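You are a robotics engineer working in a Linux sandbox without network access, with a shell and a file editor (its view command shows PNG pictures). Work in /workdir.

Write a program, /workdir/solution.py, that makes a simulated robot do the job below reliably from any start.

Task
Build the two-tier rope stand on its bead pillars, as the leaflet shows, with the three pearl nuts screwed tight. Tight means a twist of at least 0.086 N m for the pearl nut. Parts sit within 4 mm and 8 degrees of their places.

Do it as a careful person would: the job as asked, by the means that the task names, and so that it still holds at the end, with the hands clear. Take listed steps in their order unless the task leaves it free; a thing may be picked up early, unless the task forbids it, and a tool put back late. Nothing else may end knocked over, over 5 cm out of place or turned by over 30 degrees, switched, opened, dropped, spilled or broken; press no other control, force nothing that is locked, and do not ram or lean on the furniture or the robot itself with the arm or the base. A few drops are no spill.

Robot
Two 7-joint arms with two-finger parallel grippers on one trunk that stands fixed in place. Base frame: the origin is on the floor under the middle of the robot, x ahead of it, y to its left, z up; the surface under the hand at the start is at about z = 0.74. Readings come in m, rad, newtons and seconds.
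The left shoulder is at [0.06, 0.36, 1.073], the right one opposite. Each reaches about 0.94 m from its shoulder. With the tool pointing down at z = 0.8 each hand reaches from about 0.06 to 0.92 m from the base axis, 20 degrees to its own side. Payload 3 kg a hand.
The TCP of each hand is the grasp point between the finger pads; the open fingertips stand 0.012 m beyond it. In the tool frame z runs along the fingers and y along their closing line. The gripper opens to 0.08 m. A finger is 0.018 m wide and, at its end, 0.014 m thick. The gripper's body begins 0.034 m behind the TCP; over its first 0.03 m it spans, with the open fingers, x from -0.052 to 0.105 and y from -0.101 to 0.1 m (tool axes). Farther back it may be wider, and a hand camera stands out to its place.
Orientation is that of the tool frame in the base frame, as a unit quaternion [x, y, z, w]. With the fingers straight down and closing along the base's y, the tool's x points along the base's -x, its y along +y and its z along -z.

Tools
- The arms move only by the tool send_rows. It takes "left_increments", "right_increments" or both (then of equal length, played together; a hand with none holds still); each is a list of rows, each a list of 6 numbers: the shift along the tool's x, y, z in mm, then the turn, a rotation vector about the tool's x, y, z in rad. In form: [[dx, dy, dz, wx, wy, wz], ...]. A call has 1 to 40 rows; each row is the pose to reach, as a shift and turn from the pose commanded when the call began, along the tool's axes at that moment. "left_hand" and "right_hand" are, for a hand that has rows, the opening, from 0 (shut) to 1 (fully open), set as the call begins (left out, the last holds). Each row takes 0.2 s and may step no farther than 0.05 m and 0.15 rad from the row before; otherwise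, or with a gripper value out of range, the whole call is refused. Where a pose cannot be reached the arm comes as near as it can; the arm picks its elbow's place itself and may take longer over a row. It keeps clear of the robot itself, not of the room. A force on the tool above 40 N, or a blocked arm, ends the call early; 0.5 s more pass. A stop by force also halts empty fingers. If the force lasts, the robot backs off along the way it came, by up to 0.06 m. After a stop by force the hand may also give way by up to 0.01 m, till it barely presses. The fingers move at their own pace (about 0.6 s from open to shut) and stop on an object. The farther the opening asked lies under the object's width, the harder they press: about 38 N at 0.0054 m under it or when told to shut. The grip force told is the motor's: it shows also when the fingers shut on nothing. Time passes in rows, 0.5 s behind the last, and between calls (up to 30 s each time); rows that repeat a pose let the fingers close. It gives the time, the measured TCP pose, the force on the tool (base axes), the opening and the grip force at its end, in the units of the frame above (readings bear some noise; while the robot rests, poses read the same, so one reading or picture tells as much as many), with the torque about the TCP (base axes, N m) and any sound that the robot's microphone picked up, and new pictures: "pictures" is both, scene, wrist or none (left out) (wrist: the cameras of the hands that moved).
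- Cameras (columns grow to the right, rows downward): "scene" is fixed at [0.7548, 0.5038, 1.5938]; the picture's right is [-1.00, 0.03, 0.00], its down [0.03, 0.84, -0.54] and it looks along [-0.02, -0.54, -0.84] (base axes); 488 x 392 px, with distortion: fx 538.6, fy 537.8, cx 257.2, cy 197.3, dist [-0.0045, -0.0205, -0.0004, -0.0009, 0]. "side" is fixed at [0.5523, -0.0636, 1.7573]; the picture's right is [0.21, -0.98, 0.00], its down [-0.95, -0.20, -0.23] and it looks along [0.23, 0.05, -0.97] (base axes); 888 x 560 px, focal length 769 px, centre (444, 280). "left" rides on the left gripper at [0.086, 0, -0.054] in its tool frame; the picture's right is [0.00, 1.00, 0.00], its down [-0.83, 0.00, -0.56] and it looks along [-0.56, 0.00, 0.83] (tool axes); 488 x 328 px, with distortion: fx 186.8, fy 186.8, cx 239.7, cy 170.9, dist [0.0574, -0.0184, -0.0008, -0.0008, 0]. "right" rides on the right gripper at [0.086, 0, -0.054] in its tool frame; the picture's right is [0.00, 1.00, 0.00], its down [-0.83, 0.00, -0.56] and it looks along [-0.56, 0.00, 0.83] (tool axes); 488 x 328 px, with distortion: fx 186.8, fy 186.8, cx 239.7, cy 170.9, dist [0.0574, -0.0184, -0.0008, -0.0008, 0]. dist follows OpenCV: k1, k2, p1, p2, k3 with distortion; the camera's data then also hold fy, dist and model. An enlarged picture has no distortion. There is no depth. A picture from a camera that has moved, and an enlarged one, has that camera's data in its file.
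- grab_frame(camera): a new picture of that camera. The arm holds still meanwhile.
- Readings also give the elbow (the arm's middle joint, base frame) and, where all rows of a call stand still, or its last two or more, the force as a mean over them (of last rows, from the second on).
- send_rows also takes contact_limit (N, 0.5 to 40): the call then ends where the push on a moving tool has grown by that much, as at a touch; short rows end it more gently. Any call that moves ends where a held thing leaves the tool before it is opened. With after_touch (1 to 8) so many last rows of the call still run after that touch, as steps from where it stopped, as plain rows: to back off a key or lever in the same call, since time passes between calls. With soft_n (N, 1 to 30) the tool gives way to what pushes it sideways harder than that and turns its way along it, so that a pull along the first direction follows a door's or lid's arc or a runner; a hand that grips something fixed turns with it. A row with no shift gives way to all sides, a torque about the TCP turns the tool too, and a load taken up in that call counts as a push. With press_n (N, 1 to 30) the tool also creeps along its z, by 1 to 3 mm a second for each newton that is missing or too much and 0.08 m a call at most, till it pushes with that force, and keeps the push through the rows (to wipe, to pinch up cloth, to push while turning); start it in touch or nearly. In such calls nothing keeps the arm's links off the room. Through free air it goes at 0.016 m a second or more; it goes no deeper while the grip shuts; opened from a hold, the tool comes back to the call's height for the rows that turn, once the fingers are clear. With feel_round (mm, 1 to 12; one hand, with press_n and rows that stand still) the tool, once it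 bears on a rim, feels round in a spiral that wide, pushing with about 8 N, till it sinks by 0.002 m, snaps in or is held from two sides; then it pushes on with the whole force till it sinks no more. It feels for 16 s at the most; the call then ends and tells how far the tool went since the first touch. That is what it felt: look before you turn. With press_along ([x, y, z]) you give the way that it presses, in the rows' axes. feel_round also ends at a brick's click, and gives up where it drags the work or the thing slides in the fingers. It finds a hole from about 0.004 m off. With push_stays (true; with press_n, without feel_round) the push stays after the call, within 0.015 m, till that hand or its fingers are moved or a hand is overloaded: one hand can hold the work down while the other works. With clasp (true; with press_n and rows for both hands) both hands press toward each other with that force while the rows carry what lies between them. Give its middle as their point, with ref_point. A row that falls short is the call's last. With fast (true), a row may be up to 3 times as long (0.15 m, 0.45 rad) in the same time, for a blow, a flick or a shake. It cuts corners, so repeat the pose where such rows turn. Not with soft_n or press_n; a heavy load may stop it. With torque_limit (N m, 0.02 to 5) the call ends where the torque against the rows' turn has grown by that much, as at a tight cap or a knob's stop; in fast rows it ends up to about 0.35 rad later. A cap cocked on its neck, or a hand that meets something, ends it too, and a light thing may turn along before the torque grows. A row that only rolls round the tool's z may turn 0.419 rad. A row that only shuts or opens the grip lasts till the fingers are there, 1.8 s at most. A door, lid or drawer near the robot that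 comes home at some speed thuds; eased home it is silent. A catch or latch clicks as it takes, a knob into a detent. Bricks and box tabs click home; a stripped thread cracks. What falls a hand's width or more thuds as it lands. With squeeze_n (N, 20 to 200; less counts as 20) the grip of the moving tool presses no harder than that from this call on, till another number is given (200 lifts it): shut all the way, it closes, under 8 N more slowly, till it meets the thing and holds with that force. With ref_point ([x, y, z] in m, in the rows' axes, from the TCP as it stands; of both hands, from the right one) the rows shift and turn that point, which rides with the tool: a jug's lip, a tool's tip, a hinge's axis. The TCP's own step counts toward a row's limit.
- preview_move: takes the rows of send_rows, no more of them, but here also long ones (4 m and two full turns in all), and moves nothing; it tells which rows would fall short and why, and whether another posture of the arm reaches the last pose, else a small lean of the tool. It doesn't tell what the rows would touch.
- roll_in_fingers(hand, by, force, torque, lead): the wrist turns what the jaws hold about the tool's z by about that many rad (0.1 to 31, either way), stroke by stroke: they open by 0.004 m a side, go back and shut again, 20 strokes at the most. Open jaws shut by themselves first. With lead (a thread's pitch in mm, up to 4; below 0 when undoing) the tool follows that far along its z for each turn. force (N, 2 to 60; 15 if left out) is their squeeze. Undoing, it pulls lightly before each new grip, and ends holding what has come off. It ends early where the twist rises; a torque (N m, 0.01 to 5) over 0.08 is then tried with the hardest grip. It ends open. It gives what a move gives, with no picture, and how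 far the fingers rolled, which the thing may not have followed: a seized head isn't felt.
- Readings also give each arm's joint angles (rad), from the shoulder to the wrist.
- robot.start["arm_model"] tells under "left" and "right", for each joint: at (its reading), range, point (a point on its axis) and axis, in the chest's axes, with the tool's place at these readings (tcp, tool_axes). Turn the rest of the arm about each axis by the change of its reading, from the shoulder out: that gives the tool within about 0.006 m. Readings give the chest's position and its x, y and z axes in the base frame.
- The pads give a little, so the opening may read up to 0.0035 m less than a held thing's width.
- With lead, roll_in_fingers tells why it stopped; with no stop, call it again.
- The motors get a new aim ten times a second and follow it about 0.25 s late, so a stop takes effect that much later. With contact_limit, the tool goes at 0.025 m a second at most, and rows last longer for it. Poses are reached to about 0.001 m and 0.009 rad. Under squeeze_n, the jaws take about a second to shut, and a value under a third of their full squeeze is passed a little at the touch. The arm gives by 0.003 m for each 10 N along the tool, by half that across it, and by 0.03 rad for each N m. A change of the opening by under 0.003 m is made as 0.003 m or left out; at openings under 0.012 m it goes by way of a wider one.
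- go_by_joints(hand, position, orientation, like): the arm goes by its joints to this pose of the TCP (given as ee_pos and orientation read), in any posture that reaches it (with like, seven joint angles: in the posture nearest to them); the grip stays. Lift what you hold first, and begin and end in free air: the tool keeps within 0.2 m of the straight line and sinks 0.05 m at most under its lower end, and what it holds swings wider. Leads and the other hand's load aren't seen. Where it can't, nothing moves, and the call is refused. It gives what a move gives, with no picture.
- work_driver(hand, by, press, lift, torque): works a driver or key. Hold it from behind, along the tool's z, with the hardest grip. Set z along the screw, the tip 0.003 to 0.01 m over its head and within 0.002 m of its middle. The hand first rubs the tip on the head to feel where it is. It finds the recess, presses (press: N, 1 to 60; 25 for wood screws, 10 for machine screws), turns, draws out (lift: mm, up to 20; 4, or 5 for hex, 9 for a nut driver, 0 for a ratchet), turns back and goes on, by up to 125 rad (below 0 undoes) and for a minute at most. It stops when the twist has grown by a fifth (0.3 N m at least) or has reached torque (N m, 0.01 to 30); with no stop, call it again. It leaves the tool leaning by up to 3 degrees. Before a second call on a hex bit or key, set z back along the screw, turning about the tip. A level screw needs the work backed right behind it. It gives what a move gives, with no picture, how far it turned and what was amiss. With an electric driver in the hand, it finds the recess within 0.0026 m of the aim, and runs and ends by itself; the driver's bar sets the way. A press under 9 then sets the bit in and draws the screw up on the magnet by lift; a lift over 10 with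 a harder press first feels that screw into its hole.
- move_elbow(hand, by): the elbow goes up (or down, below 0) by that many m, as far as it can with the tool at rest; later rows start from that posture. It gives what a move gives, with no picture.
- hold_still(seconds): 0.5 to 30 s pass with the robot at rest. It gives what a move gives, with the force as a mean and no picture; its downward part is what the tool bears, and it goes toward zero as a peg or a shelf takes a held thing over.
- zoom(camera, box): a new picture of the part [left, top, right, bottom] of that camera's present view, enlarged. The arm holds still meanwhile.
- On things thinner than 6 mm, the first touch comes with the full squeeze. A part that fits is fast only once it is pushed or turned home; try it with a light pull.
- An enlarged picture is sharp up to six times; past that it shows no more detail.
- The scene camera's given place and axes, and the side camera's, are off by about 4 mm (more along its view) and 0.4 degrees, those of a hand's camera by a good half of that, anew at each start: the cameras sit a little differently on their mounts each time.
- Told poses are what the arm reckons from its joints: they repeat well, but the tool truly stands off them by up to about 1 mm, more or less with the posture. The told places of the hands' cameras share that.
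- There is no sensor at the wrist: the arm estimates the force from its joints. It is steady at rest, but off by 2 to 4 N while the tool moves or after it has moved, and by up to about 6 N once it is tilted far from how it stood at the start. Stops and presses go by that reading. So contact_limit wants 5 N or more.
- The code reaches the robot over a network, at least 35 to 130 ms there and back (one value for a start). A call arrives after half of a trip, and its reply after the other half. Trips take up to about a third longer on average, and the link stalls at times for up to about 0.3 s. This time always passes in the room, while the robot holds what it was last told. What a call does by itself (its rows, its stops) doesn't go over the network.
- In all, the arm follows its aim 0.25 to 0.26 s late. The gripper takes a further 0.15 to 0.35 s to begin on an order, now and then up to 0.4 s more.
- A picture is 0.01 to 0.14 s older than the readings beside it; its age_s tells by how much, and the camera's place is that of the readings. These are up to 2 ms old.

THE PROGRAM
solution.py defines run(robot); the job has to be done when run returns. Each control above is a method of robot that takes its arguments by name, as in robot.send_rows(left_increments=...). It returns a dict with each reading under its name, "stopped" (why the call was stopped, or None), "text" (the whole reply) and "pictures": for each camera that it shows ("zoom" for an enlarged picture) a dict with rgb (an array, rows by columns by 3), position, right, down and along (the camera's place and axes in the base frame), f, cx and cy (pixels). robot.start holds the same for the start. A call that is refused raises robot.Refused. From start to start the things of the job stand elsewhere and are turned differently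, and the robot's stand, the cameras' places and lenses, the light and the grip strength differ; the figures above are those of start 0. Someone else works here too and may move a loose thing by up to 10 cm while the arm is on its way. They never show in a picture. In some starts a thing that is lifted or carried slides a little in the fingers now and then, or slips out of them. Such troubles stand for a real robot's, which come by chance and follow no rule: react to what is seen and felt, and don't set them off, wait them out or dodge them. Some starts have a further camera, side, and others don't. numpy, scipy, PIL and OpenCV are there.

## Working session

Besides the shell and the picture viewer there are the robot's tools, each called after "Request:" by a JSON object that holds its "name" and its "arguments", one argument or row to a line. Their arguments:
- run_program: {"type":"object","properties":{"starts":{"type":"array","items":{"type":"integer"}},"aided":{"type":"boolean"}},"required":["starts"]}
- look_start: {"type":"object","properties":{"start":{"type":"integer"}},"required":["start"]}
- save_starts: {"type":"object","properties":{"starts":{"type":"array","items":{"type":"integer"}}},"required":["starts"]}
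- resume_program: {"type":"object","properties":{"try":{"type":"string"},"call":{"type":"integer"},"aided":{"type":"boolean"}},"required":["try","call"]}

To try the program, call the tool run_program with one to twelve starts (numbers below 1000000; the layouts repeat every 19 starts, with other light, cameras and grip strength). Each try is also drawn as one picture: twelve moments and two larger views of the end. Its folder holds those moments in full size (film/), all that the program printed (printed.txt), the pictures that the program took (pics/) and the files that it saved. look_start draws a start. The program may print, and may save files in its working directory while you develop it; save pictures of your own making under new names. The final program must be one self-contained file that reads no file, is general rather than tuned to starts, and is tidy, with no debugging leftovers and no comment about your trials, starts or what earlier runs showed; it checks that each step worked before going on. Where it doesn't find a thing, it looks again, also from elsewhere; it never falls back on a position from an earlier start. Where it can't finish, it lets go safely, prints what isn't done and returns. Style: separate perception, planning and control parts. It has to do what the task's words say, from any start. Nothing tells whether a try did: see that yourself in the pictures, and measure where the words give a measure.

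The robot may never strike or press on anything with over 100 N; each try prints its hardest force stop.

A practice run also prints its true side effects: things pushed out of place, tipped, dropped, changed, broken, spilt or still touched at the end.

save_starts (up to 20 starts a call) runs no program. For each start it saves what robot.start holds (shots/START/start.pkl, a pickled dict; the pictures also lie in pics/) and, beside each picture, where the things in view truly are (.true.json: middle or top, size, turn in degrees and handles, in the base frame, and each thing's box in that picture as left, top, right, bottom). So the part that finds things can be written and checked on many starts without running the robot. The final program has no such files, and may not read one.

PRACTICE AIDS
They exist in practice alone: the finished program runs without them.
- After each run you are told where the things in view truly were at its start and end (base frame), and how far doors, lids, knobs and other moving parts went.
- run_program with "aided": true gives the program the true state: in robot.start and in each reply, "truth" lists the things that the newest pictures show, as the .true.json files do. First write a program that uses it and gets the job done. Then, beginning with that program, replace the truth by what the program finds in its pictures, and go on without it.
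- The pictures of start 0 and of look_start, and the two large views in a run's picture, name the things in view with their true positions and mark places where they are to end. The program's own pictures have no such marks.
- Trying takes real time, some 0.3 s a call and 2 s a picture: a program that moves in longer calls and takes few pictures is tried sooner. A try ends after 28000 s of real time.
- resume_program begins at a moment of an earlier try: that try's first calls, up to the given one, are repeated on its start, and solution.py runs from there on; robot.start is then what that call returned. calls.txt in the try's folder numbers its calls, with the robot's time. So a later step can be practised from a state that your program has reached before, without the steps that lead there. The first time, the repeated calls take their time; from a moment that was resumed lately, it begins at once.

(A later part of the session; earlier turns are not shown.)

```bash
cd /workdir; ls; ls runs | tail -5; wc -l src/*.py dev/spy.py; cat runs/019_start0/printed.txt | head -30; grep -v "^rows\|send_rows" runs/019_start0/log.txt | head -150
```

```text
build.sh
dev
old
pics
runs
shots
solution.py
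src
start0
view
017_start20
017_start4
017_start7
018_start0
019_start0
  234 src/a_head.py
  196 src/b1_view.py
  109 src/b2_shapes.py
  163 src/b3_find.py
  204 src/b4_eye.py
  263 src/c_plan.py
  109 src/d_hand.py
  367 src/e_job.py
   56 dev/spy.py
 1701 total
solution.py:290: RuntimeWarning: invalid value encountered in cast
  index = np.clip(np.rint(pixels).astype(int), 0, self.size - 1)
Setback: the blue bead is not where it was.
The stand is built and its nuts are tight.
[0] > 0 get_clear
[0] > 0 survey
[2]    1 2.2 l [0.7202, 0.1706, 0.9507] w 0.0802 0.0 f [-0.4, 1.0, 1.6] q [0.2, 0.5, 0.1, 1.6, -0.1, 1.0, 0.3] {'left_hand': 1.0} 
[4]     ~ 5 locate_camera [ 0.0832  0.0001 -0.0542] 0.86
[6]     ~ 7 fit_rim large [ 0.7996 -0.0521  0.7491] tilt 0 share 0.83 ERR [-0.4 -1.7  0.1] tilt 0/0 dyaw -0.0
[6]     ~ 7 fit_stand large [ 0.7993 -0.0515  0.7496] tilt 0 share 0.72 ERR [-0.7 -1.5  0.6] tilt 0/0 dyaw -0.2
[7]     ~ 8 fit_part blue [ 0.8379 -0.0594  0.7759] tilt 0 share 0.0 ERR [ -27.1 -169.4   13.9] tilt 0/0
[8]     ~ 9 fit_part blue [ 0.778  -0.0146  0.7741] tilt 0 share 0.0 ERR [  53.  -124.6   12.1] tilt 0/0
[8]     ~ 10 fit_part blue [ 0.7757 -0.092   0.7749] tilt 0 share 0.0 ERR [  50.7 -202.    12.9] tilt 0/0
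[9]     ~ 10 fit_rim small [ 0.7741 -0.0171  0.7985] tilt 1 share 0.81 ERR [-45.9 248.1  49.8] tilt 1/0 dyaw -0.0
[10]     ~ 11 fit_top small [ 0.7741 -0.0171  0.7984] tilt 1 share 0.24 ERR [-45.9 248.1  49.7] tilt 1/0 dyaw -31.5
[11]     ~ 12 recognise [0.7932 0.1788 0.765 ] blue [0.7952 0.1793 0.7626] tilt 0 ERR [ 0.2 -0.7  0.6] tilt 0/0
[11]     ~ 13 recognise [0.7935 0.2477 0.765 ] blue [0.7953 0.2491 0.7628] tilt 0 ERR [ 0.3 -0.9  0.8] tilt 0/0
[12]     ~ 14 recognise [0.7247 0.2474 0.765 ] blue [0.7252 0.2492 0.7633] tilt 0 ERR [ 0.2 -0.8  1.3] tilt 0/0
[13]     ~ 15 recognise [0.7241 0.1085 0.765 ] blue [0.7246 0.1099 0.7638] tilt 0 ERR [-0.4 -0.1  1.8] tilt 0/0
[13]     ~ 16 recognise [0.8649 0.109  0.765 ] blue [0.8649 0.109  0.7629] tilt 0 ERR [-0.1 -1.   0.9] tilt 0/0
[14]     ~ 17 recognise [0.7265 0.178  0.765 ] pearl [0.7251 0.1795 0.7628] tilt 0 ERR [ 0.1 -0.5  0.8] tilt 0/0
[14]     ~ 18 recognise [0.8617 0.1797 0.765 ] blue [0.8649 0.179  0.7631] tilt 0 ERR [-0.1 -1.   1.1] tilt 0/0
[15]     ~ 19 recognise [0.7956 0.1073 0.765 ] pearl [0.7952 0.1092 0.7624] tilt 0 ERR [ 0.2 -0.8  0.4] tilt 0/0
[16]     ~ 20 recognise [0.8656 0.2479 0.765 ] pearl [0.8654 0.249  0.7628] tilt 0 ERR [ 0.4 -1.   0.8] tilt 0/0
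[17]     ~ 21 recognise [ 0.85   -0.0813  0.765 ] None None
[19]    22 11.0 l [0.5198, 0.3302, 0.9791] w 0.0802 0.1 f [-0.5, 0.1, 2.0] q [0.0, -0.1, 0.0, 2.5, 0.0, 0.8, 0.1] {} 
[21]    23 13.1 r [0.7203, -0.1695, 0.9496] w 0.0802 0.1 f [-1.0, -1.3, 0.1] q [0.2, 0.5, 0.1, 1.6, -0.0, 1.0, 0.3] {'right_hand': 1.0} 
[23]     ~ 27 locate_camera [ 0.0897  0.0021 -0.0583] 0.81
[25]     ~ 29 fit_rim small [ 0.7729 -0.069   0.7991] tilt 0 share 0.83 ERR [-47.1 196.   50.4] tilt 0/0 dyaw -0.0
[26]     ~ 30 fit_top small [ 0.773  -0.069   0.7992] tilt 0 share 0.21 ERR [-47.  196.   50.5] tilt 0/0 dyaw 19.0
[27]     ~ 30 fit_rim small [ 0.8198 -0.2659  0.7484] tilt 0 share 0.84 ERR [-0.2 -0.9 -0.3] tilt 0/0 dyaw 0.0
[28]     ~ 31 fit_top small [ 0.8202 -0.2654  0.7489] tilt 0 share 0.72 ERR [ 0.2 -0.4  0.2] tilt 0/0 dyaw -0.1
[29]     ~ 32 recognise [ 0.6867 -0.2014  0.765 ] nut [ 0.6854 -0.2005  0.7696] tilt 0 ERR [ 0.4 -0.5 -2.4] tilt 0/0
[29]     ~ 33 recognise [ 0.6867 -0.2798  0.765 ] nut [ 0.6854 -0.276   0.7699] tilt 0 ERR [ 0.4 -1.  -2.1] tilt 0/0
[30]     ~ 34 recognise [ 0.6867 -0.3562  0.765 ] nut [ 0.6853 -0.3515  0.7702] tilt 0 ERR [ 0.3 -1.5 -1.8] tilt 0/0
[30] > 34 slide_stand [ 0.6993 -0.0235  0.7496]
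[33]    35 21.0 r [0.7111, -0.0516, 0.8887] w 0.0258 0.0 f [-1.6, 0.6, 0.2] q [0.2, 0.8, 0.3, 1.5, -0.3, 1.0, -1.0] {'right_hand': 0.325} 
[35]     ~ 37 fit_stand large [ 0.8    -0.0499  0.7488] tilt 0 share 0.71 ERR [ 0.   0.1 -0.2] tilt 0/0 dyaw -0.2
[35]     ~ 37 fit_stand large [ 0.8    -0.0499  0.7488] tilt 0 share 0.71 ERR [ 0.   0.1 -0.2] tilt 0/0 dyaw -0.2
[37]     ~ 38 recognise [0.7267 0.1867 0.765 ] pearl [0.725  0.1802 0.7626] tilt 0 ERR [0.  0.2 0.6] tilt 0/0
[38]    39 25.1 r [0.7115, -0.0491, 0.8134] w 0.0258 0.1 f [-2.1, 0.0, -0.6] q [0.2, 0.9, 0.3, 1.4, -0.3, 0.9, -1.0] {} 
[40]    40 27.0 r [0.7116, -0.0499, 0.7778] w 0.0258 0.1 f [-1.2, 0.5, 1.0] q [0.2, 1.0, 0.3, 1.4, -0.3, 0.8, -0.9] {'contact_limit': 6.0} 
[44]    41 28.8 r [0.7113, -0.0497, 0.7775] w 0.0065 25.8 f [-2.5, 0.3, 0.4] q [0.2, 1.0, 0.3, 1.4, -0.3, 0.8, -0.9] {'squeeze_n': 25.0, 'right_hand': 0.0} 
[58]    42 31.7 r [0.6105, -0.023, 0.7776] w 0.0065 25.5 f [0.5, -0.4, 0.1] q [0.3, 0.8, 0.3, 1.8, -0.4, 0.6, -0.8] {} 
[60]    43 33.1 r [0.6105, -0.0231, 0.7776] w 0.0266 0.0 f [0.0, -1.7, 0.2] q [0.3, 0.8, 0.3, 1.8, -0.4, 0.6, -0.8] {'right_hand': 0.325} 
[62]    44 34.6 r [0.6106, -0.0237, 0.8884] w 0.0266 0.1 f [-1.9, 0.0, -1.6] q [0.2, 0.5, 0.4, 1.8, -0.3, 0.8, -0.8] {} 
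[63]     ~ 46 fit_stand large [ 0.6996 -0.0231  0.7489] tilt 0 share 0.71 ERR [ 0.6 -0.1 -0.1] tilt 0/0 dyaw 0.3
[63]     ~ 46 fit_stand large [ 0.6996 -0.0231  0.7489] tilt 0 share 0.71 ERR [ 0.6 -0.1 -0.1] tilt 0/0 dyaw 0.3
[65]     ~ 47 recognise [0.7971 0.1118 0.765 ] pearl [0.795  0.1101 0.7622] tilt 0 ERR [0.  0.1 0.2] tilt 0/0
[65]     ~ 48 recognise [0.8566 0.1687 0.765 ] blue [0.8649 0.1798 0.7624] tilt 0 ERR [-0.1 -0.2  0.4] tilt 0/0
[65] > 48 fit_part 0
[66] > 48 pick_up left blue [0.7252 0.2492 0.7633] tilt 0 [  0.7252   0.2492   0.7683 -10.       0.       0.    ]
[69]    49 40.7 r [0.5213, -0.3305, 0.9802] w 0.0266 0.1 f [-1.4, 1.4, 1.3] q [-0.1, -0.1, 0.1, 2.5, 0.0, 0.8, 0.0] {} 
[72]    50 43.3 l [0.7254, 0.249, 0.8182] w 0.0441 0.1 f [-1.6, 2.9, 4.0] q [0.1, 0.7, 0.1, 1.7, -0.1, 0.7, 0.0] {'left_hand': 0.55} 
[75]     ~ 53 fit_part blue [0.7257 0.2472 0.7627] tilt 0 share 0.0 ERR [-69.3  -2.8   0.7] tilt 0/0
[76]     ~ 54 recognise [0.7646 0.3332 0.765 ] blue [0.7671 0.335  0.7626] tilt 0 ERR [0.1 0.  0.6] tilt 0/0
[77]     ~ 55 recognise [0.7258 0.1044 0.765 ] blue [0.7245 0.1098 0.7632] tilt 0 ERR [-0.5 -0.2  1.2] tilt 0/0
[77]     ~ 56 recognise [0.8678 0.1785 0.765 ] blue [0.8648 0.179  0.7632] tilt 0 ERR [-0.2 -1.   1.2] tilt 0/0
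[79]     ~ 57 recognise [0.8692 0.248  0.765 ] pearl [0.8651 0.249  0.7629] tilt 0 ERR [ 0.1 -1.   0.9] tilt 0/0
[81]     ~ 58 recognise [0.9235 0.4496 0.765 ] None None
[81] PRINT Setback: the blue bead is not where it was.
[81] > 58 get_clear
[82]    59 48.9 l [0.725, 0.2492, 0.8181] w 0.0559 0.0 f [-0.6, 0.5, 2.4] q [0.1, 0.7, 0.1, 1.7, -0.1, 0.7, 0.0] {'left_hand': 0.701} 
[84]    60 51.5 l [0.725, 0.2495, 0.9346] w 0.0559 0.0 f [1.6, -0.3, 1.1] q [0.1, 0.5, 0.1, 1.7, -0.1, 0.9, 0.0] {} 
[84] > 60 survey
[84] > 60 fit_part 0
[85] > 60 pick_up left blue [0.7671 0.335  0.7626] tilt 0 [0.7671 0.335  0.7676 0.     0.     0.    ]
[86]    61 53.7 l [0.7674, 0.335, 0.8186] w 0.0441 0.1 f [-1.8, -1.5, 2.8] q [0.0, 0.8, 0.0, 1.5, -0.0, 0.8, 0.0] {'left_hand': 0.55} 
[88]     ~ 64 fit_part blue [0.7665 0.3355 0.7632] tilt 0 share 0.85 ERR [-0.5  0.5  1.2] tilt 0/0
[90]     ~ 65 recognise [0.8996 0.5311 0.765 ] None None
[92]    66 57.6 l [0.7658, 0.3356, 0.8029] w 0.0441 0.0 f [0.1, -0.3, 2.5] q [0.0, 0.8, 0.0, 1.5, -0.0, 0.8, 0.0] {} 
[93]    67 59.5 l [0.7667, 0.3352, 0.7686] w 0.0441 0.1 f [-0.9, 0.4, 4.2] q [0.0, 0.9, 0.0, 1.5, -0.0, 0.7, 0.0] {'contact_limit': 6.0} 
[97]    68 61.3 l [0.7666, 0.3351, 0.7682] w 0.0293 22.3 f [-0.9, 0.5, 4.4] q [0.0, 0.9, 0.0, 1.5, -0.0, 0.7, 0.0] {'squeeze_n': 25.0, 'left_hand': 0.0} 
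[99]    69 62.3 l [0.7668, 0.3355, 0.7937] w 0.0293 22.3 f [-1.8, 0.5, 0.9] q [0.0, 0.9, 0.0, 1.5, -0.0, 0.8, 0.0] {} 
[103]    70 65.5 l [0.7441, -0.0227, 0.8876] w 0.0293 22.2 f [0.2, 0.7, 1.8] q [0.5, 1.0, 0.1, 1.0, -0.1, 1.2, 0.5] {} 
[106]     ~ 73 fit_part blue [ 0.745  -0.0227  0.8824] tilt 0 share 0.76 ERR [-0.   0.3  0.4] tilt 0/0
[106]     ~ 73 fit_part blue [ 0.745  -0.0227  0.8824] tilt 0 share 0.76 ERR [-0.   0.3  0.4] tilt 0/0
[107]     ~ 74 fit_stand large [ 0.6996 -0.0234  0.7496] tilt 0 share 0.72 ERR [ 0.6 -0.4  0.6] tilt 0/0 dyaw 0.3
[107]     ~ 74 fit_stand large [ 0.6996 -0.0234  0.7496] tilt 0 share 0.72 ERR [ 0.6 -0.4  0.6] tilt 0/0 dyaw 0.3
[108]    75 68.3 l [0.7426, -0.0228, 0.8764] w 0.0293 22.4 f [-0.5, 0.8, 3.1] q [0.5, 1.0, 0.1, 1.0, -0.1, 1.1, 0.5] {} 
[112]    76 71.1 l [0.7425, -0.0232, 0.8207] w 0.0293 22.4 f [-0.5, 0.0, 2.9] q [0.5, 1.1, 0.1, 1.0, -0.1, 1.1, 0.5] {'contact_limit': 6.0} 
[114]    77 72.5 l [0.7426, -0.0232, 0.8206] w 0.0445 0.0 f [-0.5, 0.0, 2.9] q [0.5, 1.1, 0.1, 1.0, -0.1, 1.1, 0.5] {'left_hand': 0.55} 
[114]    78 73.7 l [0.743, -0.023, 0.8897] w 0.0445 0.0 f [0.3, 0.3, 0.5] q [0.5, 1.0, 0.1, 1.0, -0.1, 1.2, 0.5] {} 
[116]     ~ 81 fit_part blue [ 0.7433 -0.0234  0.7728] tilt 0 share 0.67 ERR [ 0.3 -0.4  0.8] tilt 0/0
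[116] > 81 fit_part 1
[117] > 81 pick_up left blue [0.7953 0.2491 0.7628] tilt 0 [  0.7953   0.2491   0.7678 -10.       0.       0.    ]
[119]    82 78.0 l [0.7955, 0.2487, 0.8176] w 0.0445 0.1 f [-1.0, -0.9, 2.0] q [0.1, 0.9, 0.1, 1.3, -0.1, 0.9, 0.0] {'left_hand': 0.55} 
[121]     ~ 85 fit_part blue [0.7947 0.2497 0.7633] tilt 0 share 0.88 ERR [-0.3 -0.3  1.3] tilt 0/0
[123]    86 81.0 l [0.7943, 0.2498, 0.8036] w 0.0445 0.1 f [-1.5, -1.0, 1.6] q [0.1, 1.0, 0.1, 1.3, -0.1, 0.9, 0.0] {} 
[124]    87 82.9 l [0.7946, 0.2495, 0.7688] w 0.0445 0.0 f [0.9, -0.3, 3.5] q [0.1, 1.0, 0.1, 1.3, -0.1, 0.8, 0.0] {'contact_limit': 6.0} 
[127]    88 84.7 l [0.7947, 0.2495, 0.7685] w 0.0293 21.9 f [0.7, -1.0, 3.1] q [0.1, 1.0, 0.1, 1.3, -0.1, 0.8, 0.0] {'squeeze_n': 25.0, 'left_hand': 0.0} 
[129]    89 85.7 l [0.7945, 0.2493, 0.7934] w 0.0293 22.4 f [-1.7, 0.1, -0.2] q [0.1, 1.0, 0.1, 1.3, -0.1, 0.9, 0.0] {} 
[132]    90 88.4 l [0.6771, 0.0149, 0.8886] w 0.0293 22.0 f [1.3, -0.5, 2.3] q [0.4, 0.7, 0.1, 1.5, -0.1, 0.9, 0.4] {} 
[134]     ~ 93 fit_part blue [0.6779 0.0148 0.8826] tilt 0 share 0.74 ERR [-0.1 -0.2  0.6] tilt 0/0
[134]     ~ 93 fit_part blue [0.6779 0.0148 0.8826] tilt 0 share 0.75 ERR [-0.1 -0.2  0.6] tilt 0/0
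[135]     ~ 94 fit_stand large [ 0.6993 -0.0233  0.7494] tilt 0 share 0.67 ERR [ 0.3 -0.3  0.4] tilt 0/0 dyaw 0.1
[135]     ~ 94 fit_stand large [ 0.6993 -0.0233  0.7494] tilt 0 share 0.67 ERR [ 0.3 -0.3  0.4] tilt 0/0 dyaw 0.1
[136]    95 91.0 l [0.6761, 0.0147, 0.8771] w 0.0293 21.9 f [-0.6, 0.3, 2.3] q [0.4, 0.7, 0.1, 1.5, -0.1, 0.9, 0.4] {} 
[140]    96 93.8 l [0.6764, 0.0145, 0.8209] w 0.0293 22.7 f [-0.8, -1.1, 3.7] q [0.4, 0.8, 0.1, 1.5, -0.1, 0.8, 0.4] {'contact_limit': 6.0} 
[141]    97 95.2 l [0.6764, 0.0149, 0.8208] w 0.0441 0.0 f [-0.9, -0.9, 3.0] q [0.4, 0.8, 0.1, 1.5, -0.1, 0.8, 0.4] {'left_hand': 0.55} 
[142]    98 96.4 l [0.6762, 0.0155, 0.889] w 0.0441 0.0 f [-0.2, -1.1, 1.2] q [0.4, 0.7, 0.1, 1.5, -0.1, 0.9, 0.4] {} 
[144]     ~ 101 fit_part blue [0.6773 0.0158 0.7727] tilt 0 share 0.66 ERR [ 0.3 -0.2  0.7] tilt 0/0
[144] > 101 fit_part 2
[144] > 101 pick_up left blue [0.7245 0.1098 0.7632] tilt 0 [  0.7245   0.1098   0.7682 -60.       0.       0.    ]
[146]    102 101.0 l [0.7249, 0.1094, 0.819] w 0.0441 0.1 f [-1.0, -0.9, 2.6] q [0.2, 0.8, 0.2, 1.5, -0.2, 0.8, -0.6] {'left_hand': 0.55} 
[148]     ~ 105 fit_part blue [0.725  0.1098 0.7628] tilt 0 share 0.85 ERR [ 0.  -0.2  0.8] tilt 0/0
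[150]     ~ 106 recognise [ 0.7617 -0.0036  0.765 ] None None
[151]    107 104.6 l [0.7252, 0.1098, 0.8032] w 0.0441 0.0 f [-1.4, -1.7, 2.8] q [0.2, 0.9, 0.2, 1.5, -0.2, 0.8, -0.6] {} 
[152]    108 106.6 l [0.7253, 0.1099, 0.7676] w 0.0441 0.0 f [-0.1, -1.1, 4.0] q [0.2, 0.9, 0.2, 1.5, -0.2, 0.8, -0.6] {'contact_limit': 6.0} 
[155]    109 108.2 l [0.7254, 0.1099, 0.7676] w 0.0296 22.3 f [0.1, -1.2, 4.0] q [0.2, 0.9, 0.2, 1.5, -0.2, 0.8, -0.6] {'squeeze_n': 25.0, 'left_hand': 0.0} 
[156]    110 109.2 l [0.725, 0.1103, 0.7925] w 0.0296 22.5 f [0.4, -0.9, 0.7] q [0.2, 0.9, 0.2, 1.5, -0.2, 0.8, -0.6] {} 
[160]    111 112.0 l [0.6776, -0.0608, 0.8885] w 0.0296 22.5 f [-1.3, 0.0, 2.4] q [0.4, 0.8, 0.3, 1.3, -0.2, 1.0, -0.3] {} 
[162]     ~ 114 fit_part blue [ 0.6782 -0.0622  0.8833] tilt 0 share 0.77 ERR [ 0.2 -0.2  0.3] tilt 0/0
[162]     ~ 114 fit_part blue [ 0.6782 -0.0622  0.8833] tilt 0 share 0.77 ERR [ 0.2 -0.2  0.3] tilt 0/0
[163]     ~ 115 fit_stand large [ 0.6998 -0.0234  0.7494] tilt 0 share 0.64 ERR [ 0.8 -0.4  0.4] tilt 0/0 dyaw 0.3
[163]     ~ 115 fit_stand large [ 0.6998 -0.0234  0.7493] tilt 0 share 0.64 ERR [ 0.8 -0.4  0.3] tilt 0/0 dyaw 0.3
[165]    116 114.6 l [0.6776, -0.0621, 0.8763] w 0.0296 22.6 f [-1.0, 0.2, 2.2] q [0.4, 0.9, 0.3, 1.3, -0.2, 1.0, -0.3] {} 
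[168]    117 117.4 l [0.6778, -0.0607, 0.8194] w 0.0296 22.4 f [0.0, -0.4, 4.5] q [0.4, 1.0, 0.2, 1.3, -0.2, 0.9, -0.3] {'contact_limit': 6.0} 
[170]    118 118.8 l [0.6779, -0.0608, 0.8195] w 0.0437 0.0 f [-0.2, -0.6, 4.5] q [0.4, 1.0, 0.2, 1.3, -0.2, 0.9, -0.3] {'left_hand': 0.55} 
[171]    119 120.1 l [0.6775, -0.0614, 0.8897] w 0.0437 0.1 f [0.5, -0.2, 2.5] q [0.4, 0.8, 0.3, 1.3, -0.2, 1.0, -0.3] {} 
[173]     ~ 122 fit_part blue [ 0.6779 -0.0611  0.7724] tilt 0 share 0.67 ERR [-0.1 -0.1  0.4] tilt 0/0
[173] > 122 fit_part 0
[173] > 122 pick_up left pearl [0.725  0.1802 0.7626] tilt 0 [  0.725    0.1802   0.7676 -20.       0.       0.    ]
[176]    123 124.9 l [0.7254, 0.1803, 0.8187] w 0.0437 0.0 f [-0.8, 0.8, 2.5] q [0.2, 0.8, 0.1, 1.6, -0.1, 0.8, -0.0] {'left_hand': 0.55} 
[177]     ~ 126 fit_part pearl [0.7251 0.1798 0.763 ] tilt 0 share 0.87 ERR [ 0.1 -0.2  1. ] tilt 0/0
[179]    127 127.7 l [0.7255, 0.1791, 0.8031] w 0.0437 0.1 f [-2.3, -1.3, 2.2] q [0.2, 0.8, 0.1, 1.6, -0.1, 0.7, -0.0] {} 
[180]    128 129.7 l [0.7247, 0.1803, 0.7683] w 0.0437 0.0 f [0.0, -1.3, 3.6] q [0.2, 0.9, 0.1, 1.6, -0.1, 0.7, -0.0] {'contact_limit': 6.0} 
[184]    129 131.5 l [0.7248, 0.1803, 0.7683] w 0.0289 22.8 f [0.1, -1.1, 3.9] q [0.2, 0.9, 0.1, 1.6, -0.1, 0.7, -0.0] {'squeeze_n': 25.0, 'left_hand': 0.0} 
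[186]    130 132.4 l [0.7248, 0.1803, 0.7931] w 0.0289 22.7 f [-1.0, -0.8, 0.9] q [0.2, 0.8, 0.1, 1.6, -0.1, 0.7, -0.0] {} 
[189]    131 135.4 l [0.7439, -0.0229, 0.8884] w 0.0289 22.6 f [-0.2, -0.4, 2.1] q [0.4, 1.0, 0.1, 1.0, -0.1, 1.2, 0.2] {} 
[192]     ~ 134 fit_part pearl [ 0.7438 -0.0237  0.8827] tilt 0 share 0.71 ERR [-0.2  0.3  0.7] tilt 0/0
[192]     ~ 134 fit_part pearl [ 0.7438 -0.0237  0.8827] tilt 0 share 0.72 ERR [-0.2  0.3  0.7] tilt 0/0
[193]     ~ 135 fit_stand large [ 0.6994 -0.0234  0.7495] tilt 0 share 0.63 ERR [ 0.4 -0.4  0.5] tilt 0/0 dyaw 0.3
[193]     ~ 135 fit_stand large [ 0.6994 -0.0234  0.7495] tilt 0 share 0.63 ERR [ 0.4 -0.4  0.5] tilt 0/0 dyaw 0.3
[195]    136 138.1 l [0.7425, -0.0233, 0.8769] w 0.0289 22.5 f [0.0, 0.9, 1.6] q [0.4, 1.0, 0.1, 1.0, -0.1, 1.1, 0.2] {} 
[199]    137 140.7 l [0.7427, -0.0234, 0.8228] w 0.0289 22.7 f [-0.7, 0.8, 3.1] q [0.4, 1.1, 0.1, 1.0, -0.1, 1.1, 0.2] {'contact_limit': 6.0} 
[201]    138 142.1 l [0.7427, -0.0234, 0.8228] w 0.0441 0.1 f [-0.6, 0.6, 3.0] q [0.4, 1.1, 0.1, 1.0, -0.1, 1.1, 0.2] {'left_hand': 0.55} 
[202]    139 143.3 l [0.7431, -0.0233, 0.8894] w 0.0441 0.2 f [-1.7, 0.4, 1.1] q [0.4, 1.0, 0.1, 1.0, -0.1, 1.2, 0.2] {} 
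[204]     ~ 142 fit_part pearl [ 0.7443 -0.0231  0.7992] tilt 0 share 0.64 ERR [ 0.3 -0.1  1.2] tilt 0/0
[204] > 142 fit_part 1
[204] > 142 pick_up left pearl [0.795  0.1101 0.7622] tilt 0 [  0.795    0.1101   0.7672 -20.       0.       0.    ]
[206]    143 147.1 l [0.7955, 0.1097, 0.8179] w 0.0441 0.1 f [-1.1, 0.8, 3.2] q [0.3, 1.1, 0.1, 1.0, -0.1, 1.0, 0.0] {'left_hand': 0.55} 
[208]     ~ 146 fit_part pearl [0.795  0.1098 0.7631] tilt 0 share 0.85 ERR [ 0.  -0.2  1.1] tilt 0/0
[209]    147 150.1 l [0.7953, 0.11, 0.8027] w 0.0441 0.1 f [-1.2, 0.6, 2.9] q [0.3, 1.1, 0.1, 1.0, -0.1, 1.0, 0.0] {} 
[211]    148 152.1 l [0.7946, 0.1096, 0.7682] w 0.0441 0.0 f [-0.9, 0.2, 4.6] q [0.3, 1.2, 0.1, 1.0, -0.1, 1.0, 0.0] {'contact_limit': 6.0} 
[215]    149 154.1 l [0.7946, 0.1097, 0.7681] w 0.0289 22.4 f [-0.7, 0.2, 4.7] q [0.3, 1.2, 0.1, 1.0, -0.1, 1.0, 0.0] {'squeeze_n': 25.0, 'left_hand': 0.0} 
[217]    150 155.1 l [0.7951, 0.1096, 0.7931] w 0.0289 22.5 f [-1.2, 0.4, 0.6] q [0.3, 1.1, 0.1, 1.0, -0.1, 1.0, 0.0] {} 
[220]    151 157.9 l [0.6768, 0.0145, 0.8898] w 0.0289 22.6 f [0.4, -0.5, 2.3] q [0.4, 0.7, 0.1, 1.5, -0.1, 0.9, 0.2] {} 
[223]     ~ 154 fit_part pearl [0.6777 0.0144 0.884 ] tilt 0 share 0.62 ERR [ 0.7 -0.6  1. ] tilt 0/0
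[223]     ~ 154 fit_part pearl [0.6777 0.0144 0.884 ] tilt 0 share 0.61 ERR [ 0.7 -0.6  1. ] tilt 0/0
[223]     ~ 155 fit_stand large [ 0.6997 -0.0237  0.7496] tilt 0 share 0.64 ERR [ 0.7 -0.7  0.6] tilt 0/0 dyaw 0.0
[224]     ~ 155 fit_stand large [ 0.6997 -0.0237  0.7496] tilt 0 share 0.64 ERR [ 0.7 -0.7  0.6] tilt 0/0 dyaw 0.0
[225]    156 160.4 l [0.677, 0.0139, 0.8776] w 0.0289 22.9 f [-1.9, -0.4, 3.0] q [0.4, 0.7, 0.2, 1.5, -0.1, 0.9, 0.2] {} 
[228]    157 163.1 l [0.6776, 0.0146, 0.8241] w 0.0289 22.6 f [-0.6, -1.9, 3.5] q [0.4, 0.8, 0.1, 1.5, -0.1, 0.8, 0.2] {'contact_limit': 6.0} 
```

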